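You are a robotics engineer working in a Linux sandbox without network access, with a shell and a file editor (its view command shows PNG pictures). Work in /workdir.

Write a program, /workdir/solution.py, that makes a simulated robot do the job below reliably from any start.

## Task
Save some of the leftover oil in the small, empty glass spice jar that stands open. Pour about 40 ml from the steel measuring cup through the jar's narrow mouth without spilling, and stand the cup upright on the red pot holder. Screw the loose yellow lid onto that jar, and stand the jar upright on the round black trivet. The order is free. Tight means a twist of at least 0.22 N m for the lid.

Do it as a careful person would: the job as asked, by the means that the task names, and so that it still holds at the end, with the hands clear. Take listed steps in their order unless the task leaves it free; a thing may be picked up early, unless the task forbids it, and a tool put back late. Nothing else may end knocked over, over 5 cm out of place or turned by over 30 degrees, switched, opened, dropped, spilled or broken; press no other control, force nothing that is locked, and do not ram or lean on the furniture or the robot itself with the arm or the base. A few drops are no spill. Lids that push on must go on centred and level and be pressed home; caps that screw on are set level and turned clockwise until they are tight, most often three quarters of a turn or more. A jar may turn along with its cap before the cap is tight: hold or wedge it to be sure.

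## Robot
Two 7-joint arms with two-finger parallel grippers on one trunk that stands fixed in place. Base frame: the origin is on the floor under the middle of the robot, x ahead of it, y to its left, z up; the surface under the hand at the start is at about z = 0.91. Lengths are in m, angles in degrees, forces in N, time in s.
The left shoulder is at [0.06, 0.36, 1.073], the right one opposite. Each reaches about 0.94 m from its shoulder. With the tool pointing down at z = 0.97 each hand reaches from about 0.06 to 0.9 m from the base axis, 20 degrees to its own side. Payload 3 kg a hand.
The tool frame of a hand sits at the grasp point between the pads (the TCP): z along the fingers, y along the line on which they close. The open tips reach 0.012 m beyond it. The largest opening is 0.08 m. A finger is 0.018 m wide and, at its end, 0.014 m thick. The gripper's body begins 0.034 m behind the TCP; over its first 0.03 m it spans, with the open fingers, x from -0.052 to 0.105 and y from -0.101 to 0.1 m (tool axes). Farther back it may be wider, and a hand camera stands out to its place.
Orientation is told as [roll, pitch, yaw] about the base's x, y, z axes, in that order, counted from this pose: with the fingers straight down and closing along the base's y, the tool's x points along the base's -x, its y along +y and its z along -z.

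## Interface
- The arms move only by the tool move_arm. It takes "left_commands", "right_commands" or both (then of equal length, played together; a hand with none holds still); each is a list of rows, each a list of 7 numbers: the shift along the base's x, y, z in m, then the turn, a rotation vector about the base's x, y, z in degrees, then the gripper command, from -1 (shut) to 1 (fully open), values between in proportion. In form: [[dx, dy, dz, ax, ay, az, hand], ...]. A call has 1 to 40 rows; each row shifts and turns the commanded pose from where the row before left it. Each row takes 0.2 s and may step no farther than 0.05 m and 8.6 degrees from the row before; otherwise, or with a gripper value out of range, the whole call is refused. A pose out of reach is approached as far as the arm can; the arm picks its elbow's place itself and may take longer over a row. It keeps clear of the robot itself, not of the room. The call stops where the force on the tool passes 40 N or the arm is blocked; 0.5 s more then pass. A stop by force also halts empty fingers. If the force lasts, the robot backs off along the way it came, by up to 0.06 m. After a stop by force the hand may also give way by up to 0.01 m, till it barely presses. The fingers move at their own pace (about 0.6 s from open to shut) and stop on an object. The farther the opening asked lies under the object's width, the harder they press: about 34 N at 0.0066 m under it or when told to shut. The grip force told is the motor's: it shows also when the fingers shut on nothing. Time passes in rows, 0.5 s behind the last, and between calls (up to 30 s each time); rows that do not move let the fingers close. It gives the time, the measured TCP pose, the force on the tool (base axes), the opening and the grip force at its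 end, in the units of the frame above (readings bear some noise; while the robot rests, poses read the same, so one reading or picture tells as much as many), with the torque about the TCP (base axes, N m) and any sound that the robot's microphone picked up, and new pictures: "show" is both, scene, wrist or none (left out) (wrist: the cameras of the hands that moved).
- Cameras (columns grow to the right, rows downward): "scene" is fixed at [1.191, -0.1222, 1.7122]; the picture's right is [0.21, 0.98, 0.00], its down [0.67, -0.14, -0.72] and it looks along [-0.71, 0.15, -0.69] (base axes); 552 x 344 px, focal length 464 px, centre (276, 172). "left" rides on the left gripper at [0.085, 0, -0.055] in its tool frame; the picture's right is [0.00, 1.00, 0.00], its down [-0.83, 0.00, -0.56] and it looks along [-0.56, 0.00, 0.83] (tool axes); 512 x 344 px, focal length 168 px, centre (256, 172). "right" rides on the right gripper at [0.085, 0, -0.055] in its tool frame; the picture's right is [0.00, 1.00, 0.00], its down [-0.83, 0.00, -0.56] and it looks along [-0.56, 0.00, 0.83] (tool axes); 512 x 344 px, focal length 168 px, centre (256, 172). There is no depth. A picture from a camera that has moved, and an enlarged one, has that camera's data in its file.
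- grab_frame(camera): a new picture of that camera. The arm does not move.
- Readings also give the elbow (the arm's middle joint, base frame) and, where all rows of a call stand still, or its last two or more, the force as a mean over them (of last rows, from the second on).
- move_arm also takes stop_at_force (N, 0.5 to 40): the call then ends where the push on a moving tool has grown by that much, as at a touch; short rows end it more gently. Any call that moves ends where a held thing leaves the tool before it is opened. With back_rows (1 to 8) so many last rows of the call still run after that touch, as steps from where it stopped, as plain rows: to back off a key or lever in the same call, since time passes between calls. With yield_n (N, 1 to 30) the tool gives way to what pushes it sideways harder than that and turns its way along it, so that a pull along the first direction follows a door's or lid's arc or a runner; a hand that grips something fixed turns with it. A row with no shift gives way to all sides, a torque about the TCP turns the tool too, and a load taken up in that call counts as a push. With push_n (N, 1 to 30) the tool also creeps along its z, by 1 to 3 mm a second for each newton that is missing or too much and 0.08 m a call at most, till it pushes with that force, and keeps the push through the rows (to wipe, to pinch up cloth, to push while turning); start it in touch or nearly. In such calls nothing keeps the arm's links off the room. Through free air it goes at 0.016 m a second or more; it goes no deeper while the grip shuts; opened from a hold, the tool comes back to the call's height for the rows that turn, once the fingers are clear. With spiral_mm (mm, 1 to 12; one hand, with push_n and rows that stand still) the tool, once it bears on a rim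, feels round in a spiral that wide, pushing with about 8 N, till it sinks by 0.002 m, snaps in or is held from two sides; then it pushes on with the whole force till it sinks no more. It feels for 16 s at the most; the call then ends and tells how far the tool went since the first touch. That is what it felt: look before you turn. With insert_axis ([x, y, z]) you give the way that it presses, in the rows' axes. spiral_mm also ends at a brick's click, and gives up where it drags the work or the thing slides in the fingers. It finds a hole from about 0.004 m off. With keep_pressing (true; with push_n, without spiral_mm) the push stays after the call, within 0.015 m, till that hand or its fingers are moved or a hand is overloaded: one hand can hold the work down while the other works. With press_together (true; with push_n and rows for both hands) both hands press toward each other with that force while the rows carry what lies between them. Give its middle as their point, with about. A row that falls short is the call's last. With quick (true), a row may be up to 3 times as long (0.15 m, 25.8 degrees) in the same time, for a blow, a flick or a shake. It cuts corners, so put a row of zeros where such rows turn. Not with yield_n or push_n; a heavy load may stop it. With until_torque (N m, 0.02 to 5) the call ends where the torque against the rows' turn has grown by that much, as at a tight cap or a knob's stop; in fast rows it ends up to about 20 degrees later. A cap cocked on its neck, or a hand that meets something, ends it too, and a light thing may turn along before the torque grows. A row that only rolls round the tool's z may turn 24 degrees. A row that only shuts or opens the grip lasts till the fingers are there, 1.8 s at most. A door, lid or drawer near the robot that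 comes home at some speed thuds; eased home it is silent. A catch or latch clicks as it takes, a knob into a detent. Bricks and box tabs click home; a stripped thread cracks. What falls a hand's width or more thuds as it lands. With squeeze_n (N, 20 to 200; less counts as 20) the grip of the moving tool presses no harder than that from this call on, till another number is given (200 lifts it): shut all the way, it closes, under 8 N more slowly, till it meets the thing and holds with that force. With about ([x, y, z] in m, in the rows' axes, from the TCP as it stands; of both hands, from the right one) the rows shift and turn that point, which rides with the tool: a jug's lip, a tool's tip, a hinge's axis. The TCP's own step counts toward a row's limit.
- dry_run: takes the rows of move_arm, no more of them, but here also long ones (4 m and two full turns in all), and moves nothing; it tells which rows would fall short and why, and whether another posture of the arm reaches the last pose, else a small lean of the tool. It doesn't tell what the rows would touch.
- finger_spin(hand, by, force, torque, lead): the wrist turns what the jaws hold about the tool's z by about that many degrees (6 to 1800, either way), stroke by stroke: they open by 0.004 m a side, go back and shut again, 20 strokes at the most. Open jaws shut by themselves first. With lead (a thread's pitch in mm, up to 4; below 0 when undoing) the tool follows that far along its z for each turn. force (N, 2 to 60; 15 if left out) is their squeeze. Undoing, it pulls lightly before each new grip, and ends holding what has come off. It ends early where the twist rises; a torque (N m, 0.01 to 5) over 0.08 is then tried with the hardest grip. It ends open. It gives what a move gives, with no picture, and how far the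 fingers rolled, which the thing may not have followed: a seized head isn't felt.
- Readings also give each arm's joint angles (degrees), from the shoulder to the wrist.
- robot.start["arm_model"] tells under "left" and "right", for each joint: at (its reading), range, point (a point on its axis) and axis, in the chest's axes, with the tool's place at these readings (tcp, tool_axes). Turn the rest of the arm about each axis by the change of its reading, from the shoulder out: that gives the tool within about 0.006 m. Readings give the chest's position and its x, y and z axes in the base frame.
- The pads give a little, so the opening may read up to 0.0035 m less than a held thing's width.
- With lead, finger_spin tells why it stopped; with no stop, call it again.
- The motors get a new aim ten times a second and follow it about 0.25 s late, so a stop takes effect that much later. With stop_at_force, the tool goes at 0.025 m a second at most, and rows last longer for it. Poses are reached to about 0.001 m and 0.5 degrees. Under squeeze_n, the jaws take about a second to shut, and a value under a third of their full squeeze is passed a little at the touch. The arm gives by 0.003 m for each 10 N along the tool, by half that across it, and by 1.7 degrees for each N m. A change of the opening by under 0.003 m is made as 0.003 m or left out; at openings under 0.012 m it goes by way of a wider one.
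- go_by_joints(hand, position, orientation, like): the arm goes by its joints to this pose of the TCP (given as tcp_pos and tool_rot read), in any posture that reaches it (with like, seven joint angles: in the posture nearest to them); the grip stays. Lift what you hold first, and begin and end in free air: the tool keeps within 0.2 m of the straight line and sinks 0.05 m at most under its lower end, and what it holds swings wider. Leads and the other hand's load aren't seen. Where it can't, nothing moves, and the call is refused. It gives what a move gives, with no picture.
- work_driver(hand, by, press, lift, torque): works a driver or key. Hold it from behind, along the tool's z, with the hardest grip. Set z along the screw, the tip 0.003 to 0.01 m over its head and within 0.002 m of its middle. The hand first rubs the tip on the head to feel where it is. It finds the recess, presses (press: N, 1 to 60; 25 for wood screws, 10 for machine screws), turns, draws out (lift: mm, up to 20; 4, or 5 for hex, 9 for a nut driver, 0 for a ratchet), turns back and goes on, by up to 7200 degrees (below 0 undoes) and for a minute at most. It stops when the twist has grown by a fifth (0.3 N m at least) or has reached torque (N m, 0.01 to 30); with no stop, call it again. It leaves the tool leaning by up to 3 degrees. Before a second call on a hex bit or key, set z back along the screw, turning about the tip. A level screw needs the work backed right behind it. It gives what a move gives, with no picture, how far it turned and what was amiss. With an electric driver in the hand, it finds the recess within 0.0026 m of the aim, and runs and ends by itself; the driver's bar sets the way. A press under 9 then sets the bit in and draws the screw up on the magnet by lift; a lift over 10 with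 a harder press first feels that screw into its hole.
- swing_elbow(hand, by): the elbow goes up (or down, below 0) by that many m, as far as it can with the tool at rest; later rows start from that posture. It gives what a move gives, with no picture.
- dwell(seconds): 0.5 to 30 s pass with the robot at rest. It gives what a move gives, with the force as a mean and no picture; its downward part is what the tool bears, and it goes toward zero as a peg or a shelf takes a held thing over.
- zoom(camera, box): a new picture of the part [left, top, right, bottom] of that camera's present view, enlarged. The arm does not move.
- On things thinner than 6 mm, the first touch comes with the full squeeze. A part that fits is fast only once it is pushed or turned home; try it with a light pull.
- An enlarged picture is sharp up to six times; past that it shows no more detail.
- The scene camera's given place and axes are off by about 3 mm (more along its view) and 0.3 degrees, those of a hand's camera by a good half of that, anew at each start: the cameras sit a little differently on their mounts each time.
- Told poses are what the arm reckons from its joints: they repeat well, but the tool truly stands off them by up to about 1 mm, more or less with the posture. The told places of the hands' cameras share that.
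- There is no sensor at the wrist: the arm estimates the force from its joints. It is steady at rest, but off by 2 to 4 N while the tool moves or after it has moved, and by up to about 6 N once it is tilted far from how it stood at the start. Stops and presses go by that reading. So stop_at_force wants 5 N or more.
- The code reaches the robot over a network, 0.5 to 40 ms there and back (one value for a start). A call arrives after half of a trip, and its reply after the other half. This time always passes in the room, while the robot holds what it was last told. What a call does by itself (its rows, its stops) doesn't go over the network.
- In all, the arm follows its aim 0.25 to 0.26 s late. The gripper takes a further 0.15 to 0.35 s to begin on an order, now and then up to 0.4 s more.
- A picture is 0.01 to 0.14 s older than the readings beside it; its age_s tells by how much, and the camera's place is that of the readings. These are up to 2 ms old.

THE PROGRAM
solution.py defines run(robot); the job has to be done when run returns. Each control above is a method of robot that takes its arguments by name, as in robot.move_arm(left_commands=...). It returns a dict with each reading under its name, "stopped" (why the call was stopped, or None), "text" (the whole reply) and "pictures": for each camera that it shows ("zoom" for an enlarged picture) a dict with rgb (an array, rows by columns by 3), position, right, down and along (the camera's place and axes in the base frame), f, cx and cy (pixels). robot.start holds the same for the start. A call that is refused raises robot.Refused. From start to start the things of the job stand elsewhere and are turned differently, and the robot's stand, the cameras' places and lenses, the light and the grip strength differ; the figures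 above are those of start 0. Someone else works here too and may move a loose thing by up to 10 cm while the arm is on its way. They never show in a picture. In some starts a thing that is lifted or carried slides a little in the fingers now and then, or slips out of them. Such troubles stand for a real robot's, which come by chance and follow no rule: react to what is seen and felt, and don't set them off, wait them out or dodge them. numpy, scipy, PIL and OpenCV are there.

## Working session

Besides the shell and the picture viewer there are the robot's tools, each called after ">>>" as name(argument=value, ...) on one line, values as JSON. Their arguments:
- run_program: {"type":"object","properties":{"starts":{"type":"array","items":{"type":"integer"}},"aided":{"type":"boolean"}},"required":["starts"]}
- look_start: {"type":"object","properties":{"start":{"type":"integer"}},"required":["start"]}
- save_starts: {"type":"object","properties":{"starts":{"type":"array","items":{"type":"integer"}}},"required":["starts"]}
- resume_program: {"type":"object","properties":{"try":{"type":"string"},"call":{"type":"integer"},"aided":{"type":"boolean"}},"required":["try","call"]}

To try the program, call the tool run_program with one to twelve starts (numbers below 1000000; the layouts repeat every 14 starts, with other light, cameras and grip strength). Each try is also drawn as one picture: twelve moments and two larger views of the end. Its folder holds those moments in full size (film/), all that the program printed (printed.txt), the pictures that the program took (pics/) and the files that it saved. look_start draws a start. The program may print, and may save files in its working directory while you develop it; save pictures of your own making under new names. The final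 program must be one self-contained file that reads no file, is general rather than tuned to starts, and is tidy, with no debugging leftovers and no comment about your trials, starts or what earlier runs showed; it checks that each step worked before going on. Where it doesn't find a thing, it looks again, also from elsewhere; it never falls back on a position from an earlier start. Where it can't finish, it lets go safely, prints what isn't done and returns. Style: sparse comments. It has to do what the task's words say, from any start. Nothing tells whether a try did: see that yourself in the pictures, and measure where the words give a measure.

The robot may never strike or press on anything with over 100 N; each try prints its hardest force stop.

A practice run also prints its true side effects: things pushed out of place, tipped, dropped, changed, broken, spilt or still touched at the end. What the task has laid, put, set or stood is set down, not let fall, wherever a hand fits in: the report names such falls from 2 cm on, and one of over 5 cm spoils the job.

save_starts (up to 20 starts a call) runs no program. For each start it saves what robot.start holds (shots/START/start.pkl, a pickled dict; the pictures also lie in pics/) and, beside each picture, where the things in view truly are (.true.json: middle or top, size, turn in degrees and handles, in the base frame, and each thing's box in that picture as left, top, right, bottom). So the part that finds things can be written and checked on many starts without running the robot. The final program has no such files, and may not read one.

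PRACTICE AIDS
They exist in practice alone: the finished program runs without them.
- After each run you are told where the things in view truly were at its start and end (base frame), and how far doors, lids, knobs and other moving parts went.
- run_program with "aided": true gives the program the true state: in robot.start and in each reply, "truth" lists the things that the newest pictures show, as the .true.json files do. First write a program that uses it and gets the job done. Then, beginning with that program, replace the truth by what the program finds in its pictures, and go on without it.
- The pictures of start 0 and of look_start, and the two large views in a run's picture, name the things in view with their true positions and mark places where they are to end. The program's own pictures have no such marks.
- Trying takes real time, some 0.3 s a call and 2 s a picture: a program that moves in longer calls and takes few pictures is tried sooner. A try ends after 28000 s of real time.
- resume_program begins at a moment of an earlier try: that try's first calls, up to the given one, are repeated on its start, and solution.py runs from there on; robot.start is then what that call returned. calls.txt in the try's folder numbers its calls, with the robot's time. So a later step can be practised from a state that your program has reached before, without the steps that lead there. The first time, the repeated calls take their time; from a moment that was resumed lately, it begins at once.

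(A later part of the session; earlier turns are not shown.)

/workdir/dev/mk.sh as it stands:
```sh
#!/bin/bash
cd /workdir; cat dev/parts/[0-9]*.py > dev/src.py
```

```bash
cd /workdir; cat dev/parts/30_survey.py dev/parts/50_arm.py
```

```text
# ---------------------------------------------------------------- overview of the counter

CELL = 0.0025
GRID = np.stack(np.meshgrid(np.arange(0.22, 0.98, CELL), np.arange(-0.62, 0.62, CELL), indexing="ij"), -1)


def plan_view(view, image, height):
    return view.sample(np.dstack([GRID, np.full(GRID.shape[:2], TABLE + height)]), image)


def shifted(plan, offset):
    move = np.float32([[1, 0, -offset[1] / CELL], [0, 1, -offset[0] / CELL]])
    return cv2.warpAffine(plan, move, plan.shape[::-1], borderValue=np.nan)


def known_mean(values, share=0.5):
    values = np.asarray(values)
    count = np.isfinite(values).sum(0)
    return np.where(count >= max(1, share * len(values)), np.nansum(values, 0) / np.maximum(count, 1), np.nan)


def band_mean(plan, inner, outer):
    n = int(outer / CELL)
    radius = np.hypot(*np.mgrid[-n:n + 1, -n:n + 1]) * CELL
    kernel = ((radius >= inner) & (radius <= outer)).astype(np.float32)
    kernel /= kernel.sum()
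    known = cv2.filter2D(np.isfinite(plan).astype(np.float32), -1, kernel, borderType=cv2.BORDER_CONSTANT)
    total = cv2.filter2D(np.nan_to_num(plan), -1, kernel, borderType=cv2.BORDER_CONSTANT)
    return np.where(known > 0.6, total / np.maximum(known, 0.1), np.nan).astype(np.float32)


def lid_score(view):
    yellow = np.clip(plan_view(view, view.yellow, LID_Z - 0.004), 0, 0.35) / 0.35
    return band_mean(yellow, 0, 0.015) - 2 * band_mean(yellow, 0.03, 0.04)


def pad_score(view):
    red = np.clip(plan_view(view, view.red, PAD_Z) * 5 - 1, 0, 1)
    return band_mean(red, 0, 0.1) - band_mean(red, 0.13, 0.15)


def trivet_score(view):
    light = cv2.GaussianBlur(plan_view(view, view.light, TRIVET_Z), (3, 3), 1)
    steps = [shifted(light, (TRIVET_R + 0.007) * u) - shifted(light, (TRIVET_R - 0.005) * u)
             for u in heading(np.arange(0, 360, 12.0))]
    colour = plan_view(view, np.maximum(view.red, view.yellow), TRIVET_Z)
    return known_mean(np.tanh(np.array(steps) / 0.3)) - 2 * band_mean(np.maximum(colour, 0), 0, 0.08)


def cup_score(view):
    light = plan_view(view, view.light, CUP_RIM_Z)
    dx, dy = cv2.Sobel(light, cv2.CV_32F, 0, 1) / 8, cv2.Sobel(light, cv2.CV_32F, 1, 0) / 8
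    rim = []
    for u in heading(np.arange(0, 360, 10.0)):
        across = cv2.dilate(abs(dx * u[0] + dy * u[1]) - 1.5 * abs(dx * u[1] - dy * u[0]), np.ones((2, 2)))
        rim.append(shifted(np.where(np.isfinite(dx), np.tanh(across / 0.04), np.nan), CUP_RIM_R * u + CELL / 2))
    oil = band_mean(np.clip(plan_view(view, view.yellow, CUP_RIM_Z), 0, 0.2) / 0.2, 0, 0.035)
    return 0.8 * known_mean(rim, 0.6) + 0.4 * np.minimum(oil, 0.5)


def jar_score(view):
    """A slim column of glass edges, with plain counter to both sides and no colour in it."""
    edges = view.edges
    plain = np.nanmedian(plan_view(view, edges, 0)[(abs(GRID - [0.62, 0]) < [0.2, 0.3]).all(-1)])
    busy = np.tanh(np.maximum(edges - 2 * plain, 0) / 0.025)
    away = GRID - view.position[:2]
    side = away[..., ::-1] * [1, -1] / np.maximum(np.linalg.norm(away, axis=-1, keepdims=True), 1e-6)
    levels = [band_mean(plan_view(view, busy, h), 0, 0.02) for h in (0.02, 0.055, 0.075, 0.095)]
    beside = [view.sample(np.dstack([GRID + s * side, np.full(GRID.shape[:2], TABLE + h)]), busy)
              for s in (-0.04, -0.033, 0.033, 0.04) for h in (0.02, 0.04, 0.06, 0.08, 0.1)]
    colour = band_mean(plan_view(view, np.maximum(view.yellow, view.red), 0.095), 0, 0.018)
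    column = np.average(levels, 0, [1, 1, 2, 2]) + 0.5 * np.minimum(np.min(levels, 0), 0.4)
    return column - 1.5 * known_mean(beside) - 3 * np.maximum(colour - 0.05, 0)


SCORES = {"lid": lid_score, "pad": pad_score, "trivet": trivet_score, "cup": cup_score, "jar": jar_score}


def candidates(name, views, count=3):
    """The likeliest places of a thing, as (score, xy), on which the views agree."""
    scores = np.array([SCORES[name](view) for view in views])
    seen = np.isfinite(scores).sum(0)
    weakest = np.where(np.isfinite(scores), scores, np.inf).min(0)
    total = np.nan_to_num((known_mean(scores, 0) + weakest) / 2 * np.where(seen > 1, 1, 0.7), nan=-1)
    found = []
    for _ in range(count):
        best = np.unravel_index(np.argmax(total), total.shape)
        found.append((float(total[best]), GRID[best].copy()))
        total[np.linalg.norm(GRID - GRID[best], axis=-1) < 0.05] = -1
    return found


# ---------------------------------------------------------------- arms

def orientation(yaw, lean=(0, 0, 0)):
    """Fingers down, turned by yaw, then leant by a level rotation vector."""
    return turn(lean, 1) @ turn(UP, yaw) @ FINGERS_DOWN


def lean_toward(direction, degrees):
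    """The lean that swings the finger tips toward a level direction."""
    return degrees * heading(direction - 90.0)


def rows_between(poses, grip):
    return [[*map(float, p - p0), *map(float, Rotation.from_matrix(r @ r0.T).as_rotvec(degrees=True)), grip]
            for (p0, r0), (p, r) in zip(poses, poses[1:])]


class Arm:
    def __init__(self, robot, side, readings):
        self.robot, self.side, self.readings = robot, side, readings
        self.sign = 1 if side == "left" else -1
        self.grip = 1.0
        self.mount = CAMERA_PLACE
        self.white = (160.0, 160.0, 160.0)

    def read(self, name):
        return np.array(self.readings[f"{self.side}_{name}"])

    @property
    def place(self):
        return self.read("tcp_pos")

    @property
    def frame(self):
        return Rotation.from_euler("xyz", self.read("tool_rot"), degrees=True).as_matrix() @ FINGERS_DOWN

    @property
    def lean(self):
        along = self.frame[:, 2]
        return lean_toward(bearing(along), np.degrees(np.arccos(np.clip(-along[2], -1, 1))))

    @property
    def yaw(self):
        """Counted through whole turns, as the last joint stands."""
        twist = bearing(-(turn(self.lean, -1) @ self.frame)[:, 0])
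        rough = self.outward(self.place) + self.sign * self.read("joint angles")[6]
        return rough + wrap(twist - rough)

    def outward(self, place):
        return bearing(place[:2] - SHOULDER[self.side])

    def middle_yaw(self, place):
        return self.outward(place) - 45 * self.sign

    def reach(self, place):
        return apart(place, SHOULDER[self.side])

    def call(self, control, **arguments):
        reply = getattr(self.robot, control)(**arguments)
        self.readings.update(reply)
        return reply

    def play(self, rows, **options):
        for first in range(0, len(rows), 40):
            reply = self.call("move_arm", **{f"{self.side}_commands": rows[first:first + 40]}, **options)
            if reply["stopped"]:
                break
        return reply

    def route(self, goals, step, swing):
        """Poses from here through goals of (place, yaw, lean), no more than a step and a swing apart."""
        now = (self.place, self.yaw, self.lean)
        poses = [(self.place, self.frame)]
        for goal in goals:
            change = [np.asarray(b, float) - a for a, b in zip(now, goal)]
            turning = np.hypot(change[1], np.linalg.norm(change[2]))
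            count = int(max(1, np.ceil(np.linalg.norm(change[0]) / step), np.ceil(turning / swing)))
            for share in np.arange(1, count + 1) / count:
                place, yaw, lean = (a + share * d for a, d in zip(now, change))
                poses.append((place, orientation(yaw, lean)))
            now = [np.asarray(b, float) for b in goal]
        return poses

    def can(self, *goals):
        rows = rows_between(self.route(goals, 0.2, 40), self.grip)
        reply = self.robot.dry_run(**{f"{self.side}_commands": rows[:40]})
        return "fall short" not in reply["text"]

    def go(self, place=None, yaw=None, lean=(0, 0, 0), step=0.035, swing=7.0, **options):
        goal = (self.place if place is None else place, self.yaw if yaw is None else yaw, lean)
        return self.play(rows_between(self.route([goal], step, swing), self.grip), **options)

    def shift(self, by, step=0.01, **options):
        count = int(max(1, np.ceil(np.linalg.norm(by) / step)))
        return self.play([[*map(float, np.asarray(by) / count), 0, 0, 0, self.grip]] * count, **options)

    def open_to(self, opening):
        self.grip = float(np.clip(opening / 0.04 - 1, -1, 1))
        self.shift(np.zeros(3))
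        return float(self.read("width"))

    def view_of(self, picture):
        axes = np.array([picture["right"], picture["down"], picture["along"]])
        return View(picture, self.place + axes.T @ CAMERA_AXES @ self.mount, self.white)

    def picture(self):
        return self.call("grab_frame", camera=self.side)["pictures"][self.side]

    def look(self, point=None, radius=None):
        """A picture; given a point, enlarged to show that radius around it."""
        if point is None:
            return self.view_of(self.picture())
        seen = CAMERA_AXES @ (self.frame.T @ (point - self.place) - self.mount)
        corners = seen + radius * heading(np.arange(0, 360, 30.0)) @ self.frame @ CAMERA_AXES.T
        lens = self.robot.start["pictures"][self.side]
        size = np.array(lens["rgb"].shape[1::-1])
        uv = [lens["cx"], lens["cy"]] + lens["f"] * corners[:, :2] / np.maximum(corners[:, 2:], 0.01)
        half = np.clip(np.ptp(uv, axis=0) / 2, size / 12, size / 2)
        middle = np.clip((uv.min(0) + uv.max(0)) / 2, half, size - half)
        box = np.clip([*(middle - half), *(middle + half)], 0, [*size, *size])
        return self.view_of(self.call("zoom", camera=self.side, box=box.tolist())["pictures"]["zoom"])

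    def calibrate(self):
        picture = self.picture()
        self.mount = CAMERA_PLACE + camera_offset(picture, float(self.read("width")))
        self.white = counter_colour(picture)
        return self.view_of(picture).hide_hand()
```

```bash
cd /workdir; cat dev/debug.py dev/collect.py dev/show.py dev/truth.py dev/kin.py
```

```text
# ================= development hooks
import pickle as _pickle, time as _time
from PIL import Image as _Image
_logf = open('log.txt', 'w')
np.set_printoptions(precision=4, suppress=True, linewidth=200)
def log(*a): print(*a, file=_logf, flush=True)
_count = [0]
def keep(view, name, **extra):
    _count[0] += 1
    white = getattr(view, '_white', 160.0)
    d = dict(rgb=np.uint8(np.clip(np.nan_to_num(view.rgb) * white + .5, 0, 255)), white=white, right=view.axes[0], down=view.axes[1], along=view.axes[2],
             position=view.position, f=view.f, cx=view.centre[0], cy=view.centre[1], **extra)
    _pickle.dump(d, open(f'{_count[0]:03d}_{name}.pkl', 'wb'))
_vi = View.__init__
def _vinit(self, picture, position=None, white=(160.0, 160.0, 160.0)):
    _vi(self, picture, position, white); self._white = np.float32(white)
View.__init__ = _vinit
def true_now(readings):
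    T = {}
    for t in readings.get('truth', []):
        if 'centre' not in t: continue
        n = {'measuring cup': 'cup', 'paprika jar': 'jar', 'pot holder': 'pad'}.get(t['name'], t['name'])
        if n == 'lid' and t['centre'][1] < -0.3: continue
        if n in ('cup', 'jar', 'pad', 'lid', 'trivet'): T[n] = t
    return T
def run(robot):
    rd=dict(robot.start); Lh=Arm(robot,'left',rd); Rh=Arm(robot,'right',rd)
    T=true_now(rd)
    Lh.go([0.45,0.21,1.3],0); Rh.go([0.45,-0.19,1.3],0)
    V=[]
    for a in (Lh,Rh):
        V.append(a.calibrate()); T.update(true_now(rd)); keep(V[-1],'survey_'+a.side)
    log(Lh.mount-CAMERA_PLACE,Rh.mount-CAMERA_PLACE)
    log(robot.dry_run(left_commands=[[0,0,0.01,0,0,0,1]]))
    rng=np.random.default_rng(int(abs(robot.start['left_tcp_pos'][0]*1e4)))
    jar=np.array(T['jar']['centre'][:2]); lid=np.array(T['lid']['centre'][:2]); cy=T['cup']['yaw']; cup=np.array(T['cup']['centre'][:2])-0.0435*heading(cy)[:2]
    def tr(): return dict(truth=true_now(rd))
    Rh.go([0.35,-0.38,1.25],0)
    for name,xy,h,top in(('jar',jar,0.26,0.1),('lid',lid,0.22,0.018)):
        g=xy+rng.normal(0,0.005,2)
        y=Lh.outward(g)-(180 if Lh.reach(g)>0.55 else 20)
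        Lh.go(above(g,h)-orientation(y)@Lh.mount,y); keep(Lh.look(above(g,top*0.8),0.045),name+'_nadir',guess=g,**tr())
        if name=='jar' and Lh.reach(xy)<0.76:
            Lh.go(above(xy,top+0.025),y); keep(Lh.look(above(xy,top*0.8),0.04),name+'_pre',guess=xy,**tr())
            Lh.go(above(xy,0.2),y)
    Lh.go([0.35,0.38,1.25],0)
    g=cup+rng.normal(0,0.005,2)
    y=Rh.outward(g)+(180 if Rh.reach(g)>0.55 else 20)
    Rh.go([0.45,-0.19,1.25],y/2)
    Rh.go(above(g,0.3)-orientation(y)@Rh.mount-0.05*orientation(y)[:,0]*-1,y); keep(Rh.look(above(g,0.05),0.135),'cup_high',guess=g,**tr())
    p=above(cup+0.065*heading(cy)[:2],0.16); m=Rh.middle_yaw(p); y=m+wrap(cy-m)
    log('cup yaw',y,y-m,Rh.can((p,y,(0,0,0))))
    Rh.go(p,y); keep(Rh.look(p-[0,0,0.11]-0.025*heading(cy),0.1),'cup_pre',guess=cup,**tr()); log(Rh.place-p,Rh.yaw,Rh.read('joint angles'))
import sys,pickle,numpy as np,cv2
from PIL import Image
def load(f):
    if f.endswith('.pkl'): return pickle.load(open(f,'rb'))['rgb']
    return np.array(Image.open(f).convert('RGB'))
def tile(ims,ncol,out='/workdir/dev/t.png',names=None,W=1600):
    w=W//ncol; h=int(w*344/512); o=[]
    for i,im in enumerate(ims):
        k=min(w/im.shape[1],h/im.shape[0]); im=cv2.resize(im,(int(im.shape[1]*k),int(im.shape[0]*k)),interpolation=cv2.INTER_AREA)
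        c=np.zeros((h,w,3),np.uint8); c[:im.shape[0],:im.shape[1]]=im
        if names: cv2.putText(c,names[i],(3,12),0,0.4,(255,255,0),1)
        o.append(c)
    while len(o)%ncol: o.append(o[0]*0)
    Image.fromarray(np.vstack([np.hstack(o[i:i+ncol]) for i in range(0,len(o),ncol)])).save(out)
if __name__=='__main__':
    fs=sys.argv[2:]; tile([load(f) for f in fs],int(sys.argv[1]),names=[f.replace('runs/','').replace('start','')[:-4] for f in fs])
import json,pickle,numpy as np,glob
def truth(i):
    T={}
    for k in range(i%14,40,14):
      for c in('scene','left','right'):
        for t in json.load(open(f'/workdir/shots/{k}/pics/000_{c}.true.json'))['things']:
            if 'centre' not in t: continue
            n=t['name']
            if n=='lid' and t['centre'][2]>0.95: n='lid2'
            T[n]=t
    c=T['measuring cup']; d=np.array([np.cos(np.radians(c['yaw'])),np.sin(np.radians(c['yaw']))])
    return dict(cup=np.array(c['centre'][:2])-0.0435*d,yaw=c['yaw'],jar=np.array(T['paprika jar']['centre'][:2]),lid=np.array(T['lid']['centre'][:2]),
        pad=np.array(T['pot holder']['centre'][:2]),trivet=np.array(T['trivet']['centre'][:2]),all=T)
def start(i): return pickle.load(open(f'/workdir/shots/{i}/start.pkl','rb'))
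import pickle,numpy as np
from scipy.spatial.transform import Rotation as Rot
R0=np.diag([-1.,1.,-1.])
def rot(axis,deg):
    a=np.array(axis,float); return Rot.from_rotvec(a/np.linalg.norm(a)*np.radians(deg)).as_matrix()
def rpy(r,p,y): return Rot.from_euler('xyz',[r,p,y],degrees=True).as_matrix()@R0
S=pickle.load(open('/workdir/shots/0/start.pkl','rb'))
def rod(a,t):
    K=np.array([[0,-a[2],a[1]],[a[2],0,-a[0]],[-a[1],a[0],0]]); return np.eye(3)+np.sin(t)*K+(1-np.cos(t))*K@K
class Arm:
    def __init__(s,h):
        m=S['arm_model'][h]; s.q0=np.array(m['at']); s.lim=np.array(m['range']); s.P=np.array(m['point'])+[0,0,1.073]; s.A=np.array(m['axis']); s.A/=np.linalg.norm(s.A,axis=1)[:,None]
        s.t=np.array(m['tcp'])+[0,0,1.073]; s.R=np.array(m['tool_axes']).T
    def fk(s,q):
        R=np.eye(3); t=np.zeros(3); Ps=[]; As=[]
        for i in range(7):
            Ps.append(R@s.P[i]+t); As.append(R@s.A[i])
            Ri=rod(s.A[i],np.radians(q[i]-s.q0[i])); t=t+R@(s.P[i]-Ri@s.P[i]); R=R@Ri
        return R@s.t+t,R@s.R,np.array(Ps),np.array(As)
    def ik(s,p,R,q,it=60,k=0.3):
        q=np.array(q,float); mid=s.lim.mean(1); half=(s.lim[:,1]-s.lim[:,0])/2
        for n in range(it):
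            pp,RR,Ps,As=s.fk(q); e=np.r_[p-pp,Rot.from_matrix(R@RR.T).as_rotvec()*0.3]
            J=np.vstack([np.cross(As,pp-Ps).T,As.T*0.3]); Ji=J.T@np.linalg.inv(J@J.T+1e-5*np.eye(6))
            x=(q-mid)/half; g=-k*x**5*(n<it-5)
            dq=np.degrees(Ji@e+(np.eye(7)-Ji@J)@g); dq*=min(1,15/max(abs(dq).max(),1e-9)); q=np.clip(q+dq,s.lim[:,0],s.lim[:,1])
        return q,np.linalg.norm(e)
    def margin(s,q): return min((q-s.lim[:,0]).min(),(s.lim[:,1]-q).min())
    def track(s,q,poses,k=0.05):
        worst=999;err=0
        for p,R in poses:
            q,e=s.ik(p,R,q,it=12,k=k); worst=min(worst,s.margin(q)); err=max(err,e)
        return q,worst,err
def line(p0,R0_,p1,R1,n=20):
    rv=Rot.from_matrix(R1@R0_.T).as_rotvec()
    return [(np.array(p0)+(np.array(p1)-p0)*t,Rot.from_rotvec(rv*t).as_matrix()@R0_) for t in np.linspace(0,1,n)[1:]]
if __name__=='__main__':
    np.set_printoptions(precision=2,suppress=True,linewidth=150)
    a=Arm('right')
    for g in ([0.56,0.06,1.05],[0.56,0.15,1.05],[0.62,0.1,1.05],[0.5,0.1,1.05]):
      for beta in (0,70,90,110):
        u=np.array([np.cos(np.radians(beta)),np.sin(np.radians(beta)),0]); g=np.array(g)
        p1=g-0.15*u+[0,0,0.1]
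        P=line(a.t,a.R,p1,rpy(0,0,beta))+line(p1,rpy(0,0,beta),g-0.1*u,rpy(0,-90,beta))+line(g-0.1*u,rpy(0,-90,beta),g,rpy(0,-90,beta),5)
        q,w,e=a.track(a.q0,P); Ps=a.fk(q)[2]
        print(g,beta,np.round(q),round(w),round(e,4),'wrist',Ps[4],'elbow',Ps[3])
```

```bash
cd /workdir; cat dev/mv.py dev/meas.py dev/tsurvey.py; ls runs/011_start2 runs/008_start0 runs/006_start0; cat runs/011_start2/log.txt; bash dev/mk.sh; cat dev/src.py dev/debug.py dev/collect.py | diff - solution.py && echo same
```

```text
import pickle,numpy as np,cv2,sys
sys.path.insert(0,'dev')
from fing2 import *
from meas import project,L
from PIL import Image
np.set_printoptions(precision=2,suppress=True,linewidth=150)
M=np.array([9.11,7.47,-6.21,9.41])*1e-3
def polar(c,O,rs,n=180):
    th=np.arange(n)*2*np.pi/n; U=np.c_[np.cos(th),np.sin(th),0*th]
    uv=(project(c,O+U[:,None]*rs[None,:,None])-.5).astype(np.float32)
    im=cv2.remap(c['rgb'].astype(np.float32),uv[...,0],uv[...,1],cv2.INTER_LINEAR,borderValue=(np.nan,)*3)
    return im,U
def outline(c,O,r,band=0.003):
    O=np.array(O,float)
    for it in range(4):
        rs=r+np.arange(-band,band,0.00005); im,U=polar(c,O,rs); g=np.linalg.norm(im[:,8:]-im[:,:-8],axis=2); rm=(rs[8:]+rs[:-8])/2
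        ok=np.isfinite(g).all(1); g=g[ok];U=U[ok]
        k=np.array([ (lambda j:max(j-8,0)+np.argmax(x[max(j-8,0):j+1]))(np.flatnonzero(x>min(25,0.6*x.max()))[-1]) for x in g]); rho=rm[k]
        A=np.c_[U[:,:2],np.ones(len(U))]; w=np.ones(len(U))
        for _ in range(10):
            x=np.linalg.lstsq(A*w[:,None],rho*w,rcond=None)[0]; e=rho-A@x; w=1/np.sqrt(1+(e/0.00015)**2)
        O[:2]+=x[:2]; r=x[2]; band=0.0015
    return O,r,np.median(abs(e))
def fix(c,T):
    c=dict(c); R=np.array([c['right'],c['down'],c['along']]).T@AX; c['position']=c['tcp'][0]+R@(CAM+T); return c
if __name__=='__main__':
  d='runs/007_start4/'
  Ts=np.array([fit(L(d+f'{n}.pkl')['full']['rgb'],M)[0] for n in('jar0','jar1','jar2','jar3','cup0','cup1','cup2')]); print(Ts*1e3); T=np.median(Ts,0)
  for mode in('given','told','cal'):
    print(mode)
    for n,O,r in [(f'jar{i}',[0.57,0.062,0.98],0.0215) for i in range(4)]+[(f'cup{i}',[0.4118,-0.0203,0.961],0.04) for i in range(3)]:
        c=L(d+n+'.pkl'); c=c if mode=='given' else fix(c,T*(mode=='cal'))
        O,r,e=outline(c,O,r,0.005); print('  ',n,O*1e3,round(r*1e3,2),round(e*1e3,2))
import pickle,numpy as np,cv2
from PIL import Image
def project(c,P):
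    d=np.asarray(P,float)-c['position']; z=d@c['along']
    return np.stack([c['cx']+c['f']*(d@c['right'])/z,c['cy']+c['f']*(d@c['down'])/z],-1)
def rect(c,O,a,b,ra,rb,px):
    s=np.arange(ra[0],ra[1],px); t=np.arange(rb[1],rb[0],-px)
    P=np.array(O)+s[None,:,None]*np.array(a)+t[:,None,None]*np.array(b)
    uv=(project(c,P)-0.5).astype(np.float32)
    im=cv2.remap(c['rgb'],uv[...,0],uv[...,1],cv2.INTER_CUBIC)
    for v in np.arange(np.ceil(rb[0]*200)/200,rb[1],0.005):
        y=int(round((rb[1]-v)/px)); cv2.line(im,(0,y),(12,y),(255,255,0),1); cv2.putText(im,f'{v*1000:.0f}',(14,y+4),0,0.35,(255,255,0),1)
    for v in np.arange(np.ceil(ra[0]*200)/200,ra[1],0.005):
        x=int(round((v-ra[0])/px)); cv2.line(im,(x,0),(x,12),(255,255,0),1); 
        if round(v*1000)%10==0: cv2.putText(im,f'{v*1000:.0f}',(x-8,24),0,0.35,(255,255,0),1)
    return im
L=lambda n:pickle.load(open(n,'rb'))
if __name__=='__main__':
    d='runs/007_start4/'
    c=L(d+'jarside.pkl'); J=np.array([0.57,0.062,0.91]); u=J-c['position']; u[2]=0; u/=np.linalg.norm(u); a=np.cross(u,[0,0,1])
    A=rect(c,J,a,[0,0,1],(-0.032,0.032),(-0.008,0.108),0.000145)
    c=L(d+'cupside.pkl'); C=np.array([0.4118,-0.0203,0.91]); u=C-c['position']; u[2]=0; u/=np.linalg.norm(u); a=np.cross(u,[0,0,1])
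    B=rect(c,C,a,[0,0,1],(-0.05,0.05),(-0.006,0.060),0.000165)
    hd=np.array([np.cos(np.radians(46)),np.sin(np.radians(46)),0])
    B2=rect(c,C,hd,[0,0,1],(0.03,0.13),(-0.002,0.064),0.000165)
    c=L(d+'jar2.pkl'); T=rect(c,J+[0,0,0.1],[1,0,0],[0,1,0],(-0.024,0.024),(-0.024,0.024),0.00012)
    c=L(d+'cup1.pkl'); T2=rect(c,C+[0,0,0.052],[1,0,0],[0,1,0],(-0.044,0.044),(-0.044,0.044),0.00022)
    o=np.zeros((802,1460,3),np.uint8)
    for im,(y,x) in ((A,(0,0)),(B,(0,445)),(B2,(401,445)),(T,(0,1055)),(T2,(401,1055))): o[y:y+im.shape[0],x:x+im.shape[1]]=im
    Image.fromarray(o).save('dev/t.png')
import sys,time; sys.path.insert(0,'dev')
from src import *; from truth import *
np.set_printoptions(precision=2,suppress=True,linewidth=170)
res={k:[] for k in SCORES}; t0=time.time()
for i in range(40):
    s=start(i);T=truth(i)
    V=[View(s['pictures'][h],white=counter_colour(s['pictures'][h])).hide_hand() for h in('left','right')]
    for k in SCORES:
        c=candidates(k,V); e=[apart(x[1],T[k]) for x in c]; j=int(np.argmin(e))
        false=[x for x,d in zip(c,e) if d>0.03][0]
        res[k].append((e[j]*1e3,c[j][0],false[0]))
        if j or e[j]>0.012 or c[j][0]<false[0]+0.1: print(i,k,T[k],[(round(a,2),b) for a,b in c])
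for k,v in res.items(): print(k,*np.percentile(v,[0,50,90,100],axis=0))
print(time.time()-t0)
runs/006_start0:
calls.txt
cup0.pkl
cup0.png
film
film.png
jar0.pkl
jar0.png
jar1.pkl
jar1.png
jar2.pkl
jar2.png
log.txt
pics
printed.txt
solution.py

runs/008_start0:
at.pkl
at.png
calls.txt
film
film.png
hold.pkl
hold.png
log.txt
pics
pre.pkl
pre.png
printed.txt
solution.py

runs/011_start2:
001_survey_left.pkl
002_survey_right.pkl
003_jar_nadir.pkl
004_jar_pre.pkl
005_lid_nadir.pkl
006_cup_high.pkl
007_cup_pre.pkl
calls.txt
film
film.png
log.txt
pics
printed.txt
solution.py
[ 0.0021 -0.0003 -0.001 ] [ 0.0003 -0.0005  0.0018]
{'stopped': None, 'text': 'every row is in reach', 'every row is in reach': '', 'truth': [{'name': 'measuring cup', 'centre': [0.684, -0.072, 0.936], 'size': [0.165, 0.078, 0.052], 'yaw': -105.0, 'tilt': 0, 'foot_top_z': [0.91, 0.962], 'handles': [[0.671, -0.119, 0.96]]}, {'name': 'paprika jar', 'centre': [0.439, -0.032, 0.96], 'size': [0.043, 0.043, 0.1], 'yaw': 164.0, 'tilt': 0, 'foot_top_z': [0.91, 1.01]}, {'name': 'pot holder', 'centre': [0.58, -0.34, 0.916], 'size': [0.182, 0.201, 0.012], 'yaw': 90.0, 'tilt': 0, 'foot_top_z': [0.91, 0.922]}, {'name': 'trivet', 'top': [0.703, 0.206, 0.928], 'size': [0.122, 0.122], 'yaw': -98.0}, {'name': 'lid', 'centre': [0.52, 0.07, 0.919], 'size': [0.039, 0.039, 0.018], 'yaw': 90.0, 'tilt': 0, 'foot_top_z': [0.91, 0.928]}, {'name': 'lid', 'centre': [0.54, -0.48, 1.004], 'size': [0.039, 0.039, 0.018], 'yaw': 90.0, 'tilt': 0, 'foot_top_z': [0.995, 1.013]}], 'pictures': {}}
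cup yaw -105.00000000000001 -173.36969290743775 True
[-0.     -0.0021  0.0024] -104.99982546685327 [ 67.4  35.2 -58.5  86.4  30.7  75.8 110.8]
same
```

View /workdir/start0/pics/000_scene.png

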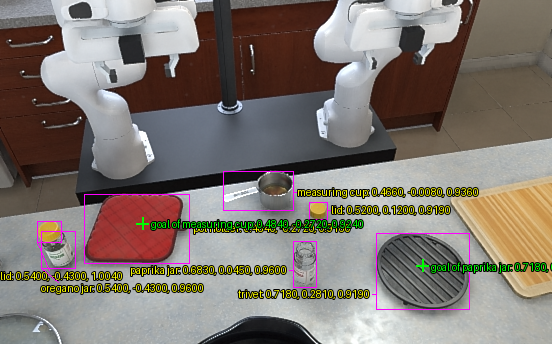

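```bash
cd /workdir; sed -i "s/keep(Lh.look(above(xy,top\*0.8),0.04),name+'_pre'/keep(Lh.look(above(xy,top*0.9),0.045),name+'_pre'/; /log(robot.dry_run/d" dev/collect.py; cat dev/src.py dev/debug.py dev/collect.py > solution.py
```

```text
(no output)
```

>>> run_program(starts=[14,1,17,18,5,20,7,22,10,25,12,27], aided=true)

```text
start 14: the program ran to its end; ended at 40 s after 20 calls; force stops 0; side effects: none; picture: runs/012_start14/film.png
truly, at the start (base frame, m): measuring cup middle [0.466, -0.008, 0.936], turned -79.0 degrees; paprika jar middle [0.683, 0.045, 0.96], turned 35.0 degrees; pot holder middle [0.484, -0.272, 0.916], turned -13.0 degrees; trivet top [0.718, 0.281, 0.928], turned 23.0 degrees; lid middle [0.54, -0.43, 1.004], turned 90.0 degrees; lid middle [0.52, 0.12, 0.919], turned 90.0 degrees; oregano jar middle [0.54, -0.43, 0.96], turned 90.0 degrees
truly, at the end (base frame, m): measuring cup middle [0.466, -0.008, 0.936], turned -79.0 degrees; paprika jar middle [0.683, 0.045, 0.96], turned 35.0 degrees; pot holder middle [0.484, -0.272, 0.916], turned -13.0 degrees; trivet top [0.718, 0.281, 0.928], turned 23.0 degrees; lid middle [0.52, 0.12, 0.919], turned 90.0 degrees; lid middle [0.54, -0.43, 1.004], turned 90.0 degrees; oregano jar middle [0.54, -0.43, 0.96], turned 90.0 degrees; trivet middle [0.718, 0.281, 0.919], turned 23.0 degrees
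truly, parts that move: heat dial turns from 0 (shut) to 180 (open) degrees: 0 at the start, 0 to 0 on the way, 0 at the end

start 1: the program ran to its end; ended at 28 s after 19 calls; force stops 0; side effects: none; picture: runs/012_start1/film.png
truly, at the start (base frame, m): measuring cup middle [0.679, -0.052, 0.936], turned 1.0 degrees; paprika jar middle [0.525, 0.224, 0.96], turned -126.0 degrees; pot holder middle [0.58, -0.29, 0.916], turned 90.0 degrees; trivet top [0.754, 0.271, 0.928], turned 148.0 degrees; lid middle [0.54, -0.43, 1.004], turned 90.0 degrees
truly, at the end (base frame, m): measuring cup middle [0.679, -0.052, 0.936], turned 1.0 degrees; paprika jar middle [0.525, 0.224, 0.96], turned -126.0 degrees; pot holder middle [0.58, -0.29, 0.916], turned 90.0 degrees; trivet top [0.754, 0.271, 0.928], turned 148.0 degrees; lid middle [0.52, 0.12, 0.919], turned 90.0 degrees; stoneware crock middle [1.0, -0.1, 1.043], turned -19.0 degrees; slow cooker middle [1.0, -0.1, 0.998], turned -19.0 degrees; heat dial middle [0.957, -0.226, 0.978], turned to 0.0 degrees (shut 0.0, open 180.0); trivet middle [0.754, 0.271, 0.919], turned 148.0 degrees; lid middle [0.54, -0.43, 1.004], turned 90.0 degrees; oregano jar middle [0.54, -0.43, 0.96], turned 90.0 degrees
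truly, parts that move: heat dial turns from 0 (shut) to 180 (open) degrees: 0 at the start, 0 to 0 on the way, 0 at the end

start 17: the program ran to its end; ended at 23 s after 19 calls; force stops 0; side effects: none; picture: runs/012_start17/film.png
truly, at the start (base frame, m): measuring cup middle [0.406, 0.008, 0.936], turned 162.0 degrees; paprika jar middle [0.386, 0.151, 0.96], turned 133.0 degrees; pot holder middle [0.484, -0.213, 0.916], turned -17.0 degrees; trivet top [0.629, 0.232, 0.928], turned -59.0 degrees; lid middle [0.47, 0.12, 0.919], turned 90.0 degrees; trivet middle [0.629, 0.232, 0.919], turned -59.0 degrees; lid middle [0.49, -0.43, 1.004], turned 90.0 degrees; oregano jar middle [0.49, -0.43, 0.96], turned 90.0 degrees; bamboo chopping board middle [0.621, 0.623, 0.915], turned 93.0 degrees
truly, at the end (base frame, m): measuring cup middle [0.406, 0.008, 0.936], turned 162.0 degrees; paprika jar middle [0.386, 0.151, 0.96], turned 133.0 degrees; pot holder middle [0.484, -0.213, 0.916], turned -17.0 degrees; trivet top [0.629, 0.232, 0.928], turned -59.0 degrees; lid middle [0.47, 0.12, 0.919], turned 90.0 degrees; trivet middle [0.629, 0.232, 0.919], turned -59.0 degrees

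start 18: the program ran to its end; ended at 29 s after 19 calls; force stops 0; side effects: none; picture: runs/012_start18/film.png
truly, at the start (base frame, m): measuring cup middle [0.442, 0.011, 0.936], turned 46.0 degrees; paprika jar middle [0.57, 0.062, 0.96], turned 164.0 degrees; pot holder middle [0.53, -0.24, 0.916], turned 90.0 degrees; trivet top [0.563, 0.347, 0.928], turned -110.0 degrees; trivet middle [0.563, 0.347, 0.919], turned -110.0 degrees; lid middle [0.49, -0.38, 1.004], turned 90.0 degrees
truly, at the end (base frame, m): measuring cup middle [0.442, 0.011, 0.936], turned 46.0 degrees; paprika jar middle [0.57, 0.062, 0.96], turned 164.0 degrees; pot holder middle [0.53, -0.24, 0.916], turned 90.0 degrees; trivet top [0.563, 0.347, 0.928], turned -110.0 degrees; lid middle [0.47, 0.17, 0.919], turned 90.0 degrees; trivet middle [0.563, 0.347, 0.919], turned -110.0 degrees; oregano jar middle [0.49, -0.38, 0.96], turned 90.0 degrees
truly, parts that move: heat dial turns from 0 (shut) to 180 (open) degrees: 0 at the start, 0 to 0 on the way, 0 at the end

start 5: the program ran to its end; ended at 29 s after 16 calls; force stops 0; side effects: none; picture: runs/012_start5/film.png
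truly, at the start (base frame, m): measuring cup middle [0.603, -0.022, 0.936], turned -140.0 degrees; paprika jar middle [0.794, 0.037, 0.96], turned -113.0 degrees; pot holder middle [0.63, -0.29, 0.916], turned 90.0 degrees; trivet top [0.729, 0.235, 0.928], turned -14.0 degrees; lid middle [0.59, -0.43, 1.004], turned 90.0 degrees
truly, at the end (base frame, m): measuring cup middle [0.603, -0.022, 0.936], turned -140.0 degrees; paprika jar middle [0.794, 0.037, 0.96], turned -113.0 degrees; pot holder middle [0.63, -0.29, 0.916], turned 90.0 degrees; trivet top [0.729, 0.235, 0.928], turned -14.0 degrees; lid middle [0.57, 0.12, 0.919], turned 90.0 degrees; trivet middle [0.729, 0.235, 0.919], turned -14.0 degrees; lid middle [0.59, -0.43, 1.004], turned 90.0 degrees; oregano jar middle [0.59, -0.43, 0.96], turned 90.0 degrees
truly, parts that move: heat dial turns from 0 (shut) to 180 (open) degrees: 0 at the start, 0 to 0 on the way, 0 at the end

start 20: the program ran to its end; ended at 29 s after 19 calls; force stops 0; side effects: none; picture: runs/012_start20/film.png
truly, at the start (base frame, m): measuring cup middle [0.455, -0.063, 0.936], turned -36.0 degrees; paprika jar middle [0.717, 0.169, 0.96], turned 18.0 degrees; pot holder middle [0.58, -0.29, 0.916], turned 90.0 degrees; trivet top [0.49, 0.274, 0.928], turned -156.0 degrees; lid middle [0.54, -0.43, 1.004], turned 90.0 degrees; oregano jar middle [0.54, -0.43, 0.96], turned 90.0 degrees; trivet middle [0.49, 0.274, 0.919], turned -156.0 degrees
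truly, at the end (base frame, m): measuring cup middle [0.455, -0.063, 0.936], turned -36.0 degrees; paprika jar middle [0.717, 0.169, 0.96], turned 18.0 degrees; pot holder middle [0.58, -0.29, 0.916], turned 90.0 degrees; trivet top [0.49, 0.274, 0.928], turned -156.0 degrees; lid middle [0.52, 0.12, 0.919], turned 90.0 degrees; lid middle [0.54, -0.43, 1.004], turned 90.0 degrees; trivet middle [0.49, 0.274, 0.919], turned -156.0 degrees; oregano jar middle [0.54, -0.43, 0.96], turned 90.0 degrees
truly, parts that move: kitchen timer's dial turns from 0 (shut) to 355 (open) degrees: 0 at the start, 0 to 0 on the way, 0 at the end

start 7: the program ran to its end; ended at 40 s after 20 calls; force stops 0; side effects: none; picture: runs/012_start7/film.png
truly, at the start (base frame, m): measuring cup middle [0.551, -0.08, 0.936], turned -68.0 degrees; paprika jar middle [0.699, -0.009, 0.96], turned -30.0 degrees; pot holder middle [0.63, -0.29, 0.916], turned 90.0 degrees; trivet top [0.798, 0.217, 0.928], turned 83.0 degrees; lid middle [0.57, 0.12, 0.919], turned 90.0 degrees; trivet middle [0.798, 0.217, 0.919], turned 83.0 degrees; lid middle [0.59, -0.43, 1.004], turned 90.0 degrees
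truly, at the end (base frame, m): measuring cup middle [0.551, -0.08, 0.936], turned -68.0 degrees; paprika jar middle [0.699, -0.009, 0.96], turned -30.0 degrees; pot holder middle [0.63, -0.29, 0.916], turned 90.0 degrees; trivet top [0.798, 0.217, 0.928], turned 83.0 degrees; lid middle [0.57, 0.12, 0.919], turned 90.0 degrees; lid middle [0.59, -0.43, 1.004], turned 90.0 degrees; oregano jar middle [0.59, -0.43, 0.96], turned 90.0 degrees; trivet middle [0.798, 0.217, 0.919], turned 83.0 degrees
truly, parts that move: heat dial turns from 0 (shut) to 180 (open) degrees: 0 at the start, 0 to 0 on the way, 0 at the end

start 22: the program ran to its end; ended at 29 s after 19 calls; force stops 0; side effects: none; picture: runs/012_start22/film.png
truly, at the start (base frame, m): measuring cup middle [0.487, -0.132, 0.936], turned 3.0 degrees; paprika jar middle [0.564, 0.04, 0.96], turned -96.0 degrees; pot holder middle [0.58, -0.29, 0.916], turned 90.0 degrees; trivet top [0.623, 0.274, 0.928], turned 152.0 degrees; trivet middle [0.623, 0.274, 0.919], turned 152.0 degrees; lid middle [0.54, -0.43, 1.004], turned 90.0 degrees; lid middle [0.52, 0.12, 0.919], turned 90.0 degrees; oregano jar middle [0.54, -0.43, 0.96], turned 90.0 degrees
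truly, at the end (base frame, m): measuring cup middle [0.487, -0.132, 0.936], turned 3.0 degrees; paprika jar middle [0.564, 0.04, 0.96], turned -96.0 degrees; pot holder middle [0.58, -0.29, 0.916], turned 90.0 degrees; trivet top [0.623, 0.274, 0.928], turned 152.0 degrees; lid middle [0.52, 0.12, 0.919], turned 90.0 degrees; lid middle [0.54, -0.43, 1.004], turned 90.0 degrees; oregano jar middle [0.54, -0.43, 0.96], turned 90.0 degrees; trivet middle [0.623, 0.274, 0.919], turned 152.0 degrees

start 10: the program ran to its end; ended at 32 s after 16 calls; force stops 0; side effects: none; picture: runs/012_start10/film.png
truly, at the start (base frame, m): measuring cup middle [0.583, -0.082, 0.936], turned -122.0 degrees; paprika jar middle [0.758, -0.015, 0.96], turned -18.0 degrees; pot holder middle [0.63, -0.29, 0.916], turned 90.0 degrees; trivet top [0.77, 0.26, 0.928], turned 64.0 degrees; lid middle [0.59, -0.43, 1.004], turned 90.0 degrees; lid middle [0.57, 0.12, 0.919], turned 90.0 degrees; oregano jar middle [0.59, -0.43, 0.96], turned 90.0 degrees; trivet middle [0.77, 0.26, 0.919], turned 64.0 degrees
truly, at the end (base frame, m): measuring cup middle [0.583, -0.082, 0.936], turned -122.0 degrees; paprika jar middle [0.758, -0.015, 0.96], turned -18.0 degrees; pot holder middle [0.63, -0.29, 0.916], turned 90.0 degrees; trivet top [0.77, 0.26, 0.928], turned 64.0 degrees; lid middle [0.57, 0.12, 0.919], turned 90.0 degrees; lid middle [0.59, -0.43, 1.004], turned 90.0 degrees; oregano jar middle [0.59, -0.43, 0.96], turned 90.0 degrees; trivet middle [0.77, 0.26, 0.919], turned 64.0 degrees
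truly, parts that move: heat dial turns from 0 (shut) to 180 (open) degrees: 0 at the start, 0 to 0 on the way, 0 at the end

start 25: the program ran to its end; ended at 31 s after 16 calls; force stops 0; side effects: none; picture: runs/012_start25/film.png
truly, at the start (base frame, m): measuring cup middle [0.659, -0.057, 0.936], turned 105.0 degrees; paprika jar middle [0.768, 0.04, 0.96], turned -100.0 degrees; pot holder middle [0.63, -0.29, 0.916], turned 90.0 degrees; trivet top [0.747, 0.253, 0.928], turned 71.0 degrees; lid middle [0.59, -0.43, 1.004], turned 90.0 degrees; lid middle [0.57, 0.12, 0.919], turned 90.0 degrees; trivet middle [0.747, 0.253, 0.919], turned 71.0 degrees; oregano jar middle [0.59, -0.43, 0.96], turned 90.0 degrees
truly, at the end (base frame, m): measuring cup middle [0.659, -0.057, 0.936], turned 105.0 degrees; paprika jar middle [0.768, 0.04, 0.96], turned -100.0 degrees; pot holder middle [0.63, -0.29, 0.916], turned 90.0 degrees; trivet top [0.747, 0.253, 0.928], turned 71.0 degrees; lid middle [0.57, 0.12, 0.919], turned 90.0 degrees; trivet middle [0.747, 0.253, 0.919], turned 71.0 degrees; stoneware crock middle [1.05, -0.1, 1.043], turned -19.0 degrees; lid middle [0.59, -0.43, 1.004], turned 90.0 degrees; slow cooker middle [1.05, -0.1, 0.998], turned -19.0 degrees; oregano jar middle [0.59, -0.43, 0.96], turned 90.0 degrees
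truly, parts that move: heat dial turns from 0 (shut) to 180 (open) degrees: 0 at the start, 0 to 0 on the way, 0 at the end

start 12: the program ran to its end; ended at 30 s after 16 calls; force stops 0; side effects: none; picture: runs/012_start12/film.png
truly, at the start (base frame, m): measuring cup middle [0.74, -0.129, 0.936], turned -126.0 degrees; paprika jar middle [0.787, 0.09, 0.96], turned 98.0 degrees; pot holder middle [0.63, -0.34, 0.916], turned 90.0 degrees; trivet top [0.669, 0.244, 0.928], turned -8.0 degrees; lid middle [0.59, -0.48, 1.004], turned 90.0 degrees; lid middle [0.57, 0.07, 0.919], turned 90.0 degrees; trivet middle [0.669, 0.244, 0.919], turned -8.0 degrees; oregano jar middle [0.59, -0.48, 0.96], turned 90.0 degrees
truly, at the end (base frame, m): measuring cup middle [0.74, -0.129, 0.936], turned -126.0 degrees; paprika jar middle [0.787, 0.09, 0.96], turned 98.0 degrees; pot holder middle [0.63, -0.34, 0.916], turned 90.0 degrees; trivet top [0.669, 0.244, 0.928], turned -8.0 degrees; lid middle [0.57, 0.07, 0.919], turned 90.0 degrees; stoneware crock middle [1.05, -0.15, 1.043], turned -19.0 degrees; slow cooker middle [1.05, -0.15, 0.998], turned -19.0 degrees; lid middle [0.59, -0.48, 1.004], turned 90.0 degrees; oregano jar middle [0.59, -0.48, 0.96], turned 90.0 degrees; trivet middle [0.669, 0.244, 0.919], turned -8.0 degrees; bamboo spoon middle [1.05, -0.435, 0.914], turned -173.0 degrees
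truly, parts that move: kitchen timer's dial turns from 0 (shut) to 355 (open) degrees: 0 at the start, 0 to 0 on the way, 0 at the end; heat dial turns from 0 (shut) to 180 (open) degrees: 0 at the start, 0 to 0 on the way, 0 at the end

start 27: the program ran to its end; ended at 43 s after 20 calls; force stops 0; side effects: none; picture: runs/012_start27/film.png
truly, at the start (base frame, m): measuring cup middle [0.485, -0.022, 0.936], turned -90.0 degrees; paprika jar middle [0.629, 0.002, 0.96], turned 162.0 degrees; pot holder middle [0.63, -0.29, 0.916], turned 90.0 degrees; trivet top [0.786, 0.239, 0.928], turned -107.0 degrees; lid middle [0.59, -0.43, 1.004], turned 90.0 degrees; oregano jar middle [0.59, -0.43, 0.96], turned 90.0 degrees; lid middle [0.57, 0.12, 0.919], turned 90.0 degrees
truly, at the end (base frame, m): measuring cup middle [0.485, -0.022, 0.936], turned -90.0 degrees; paprika jar middle [0.629, 0.002, 0.96], turned 162.0 degrees; pot holder middle [0.63, -0.29, 0.916], turned 90.0 degrees; trivet top [0.786, 0.239, 0.928], turned -107.0 degrees; lid middle [0.57, 0.12, 0.919], turned 90.0 degrees; lid middle [0.59, -0.43, 1.004], turned 90.0 degrees; oregano jar middle [0.59, -0.43, 0.96], turned 90.0 degrees; trivet middle [0.786, 0.239, 0.919], turned -107.0 degrees
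truly, parts that move: heat dial turns from 0 (shut) to 180 (open) degrees: 0 at the start, 0 to 0 on the way, 0 at the end
```

```bash
cd /workdir; python3 dev/show.py 4 runs/01[12]_*/*jar_nadir.pkl; cp dev/t.png dev/t2.png; python3 dev/show.py 4 runs/012_*/*jar_pre.pkl runs/012_*/*lid_nadir.pkl
```

```text
(no output)
```

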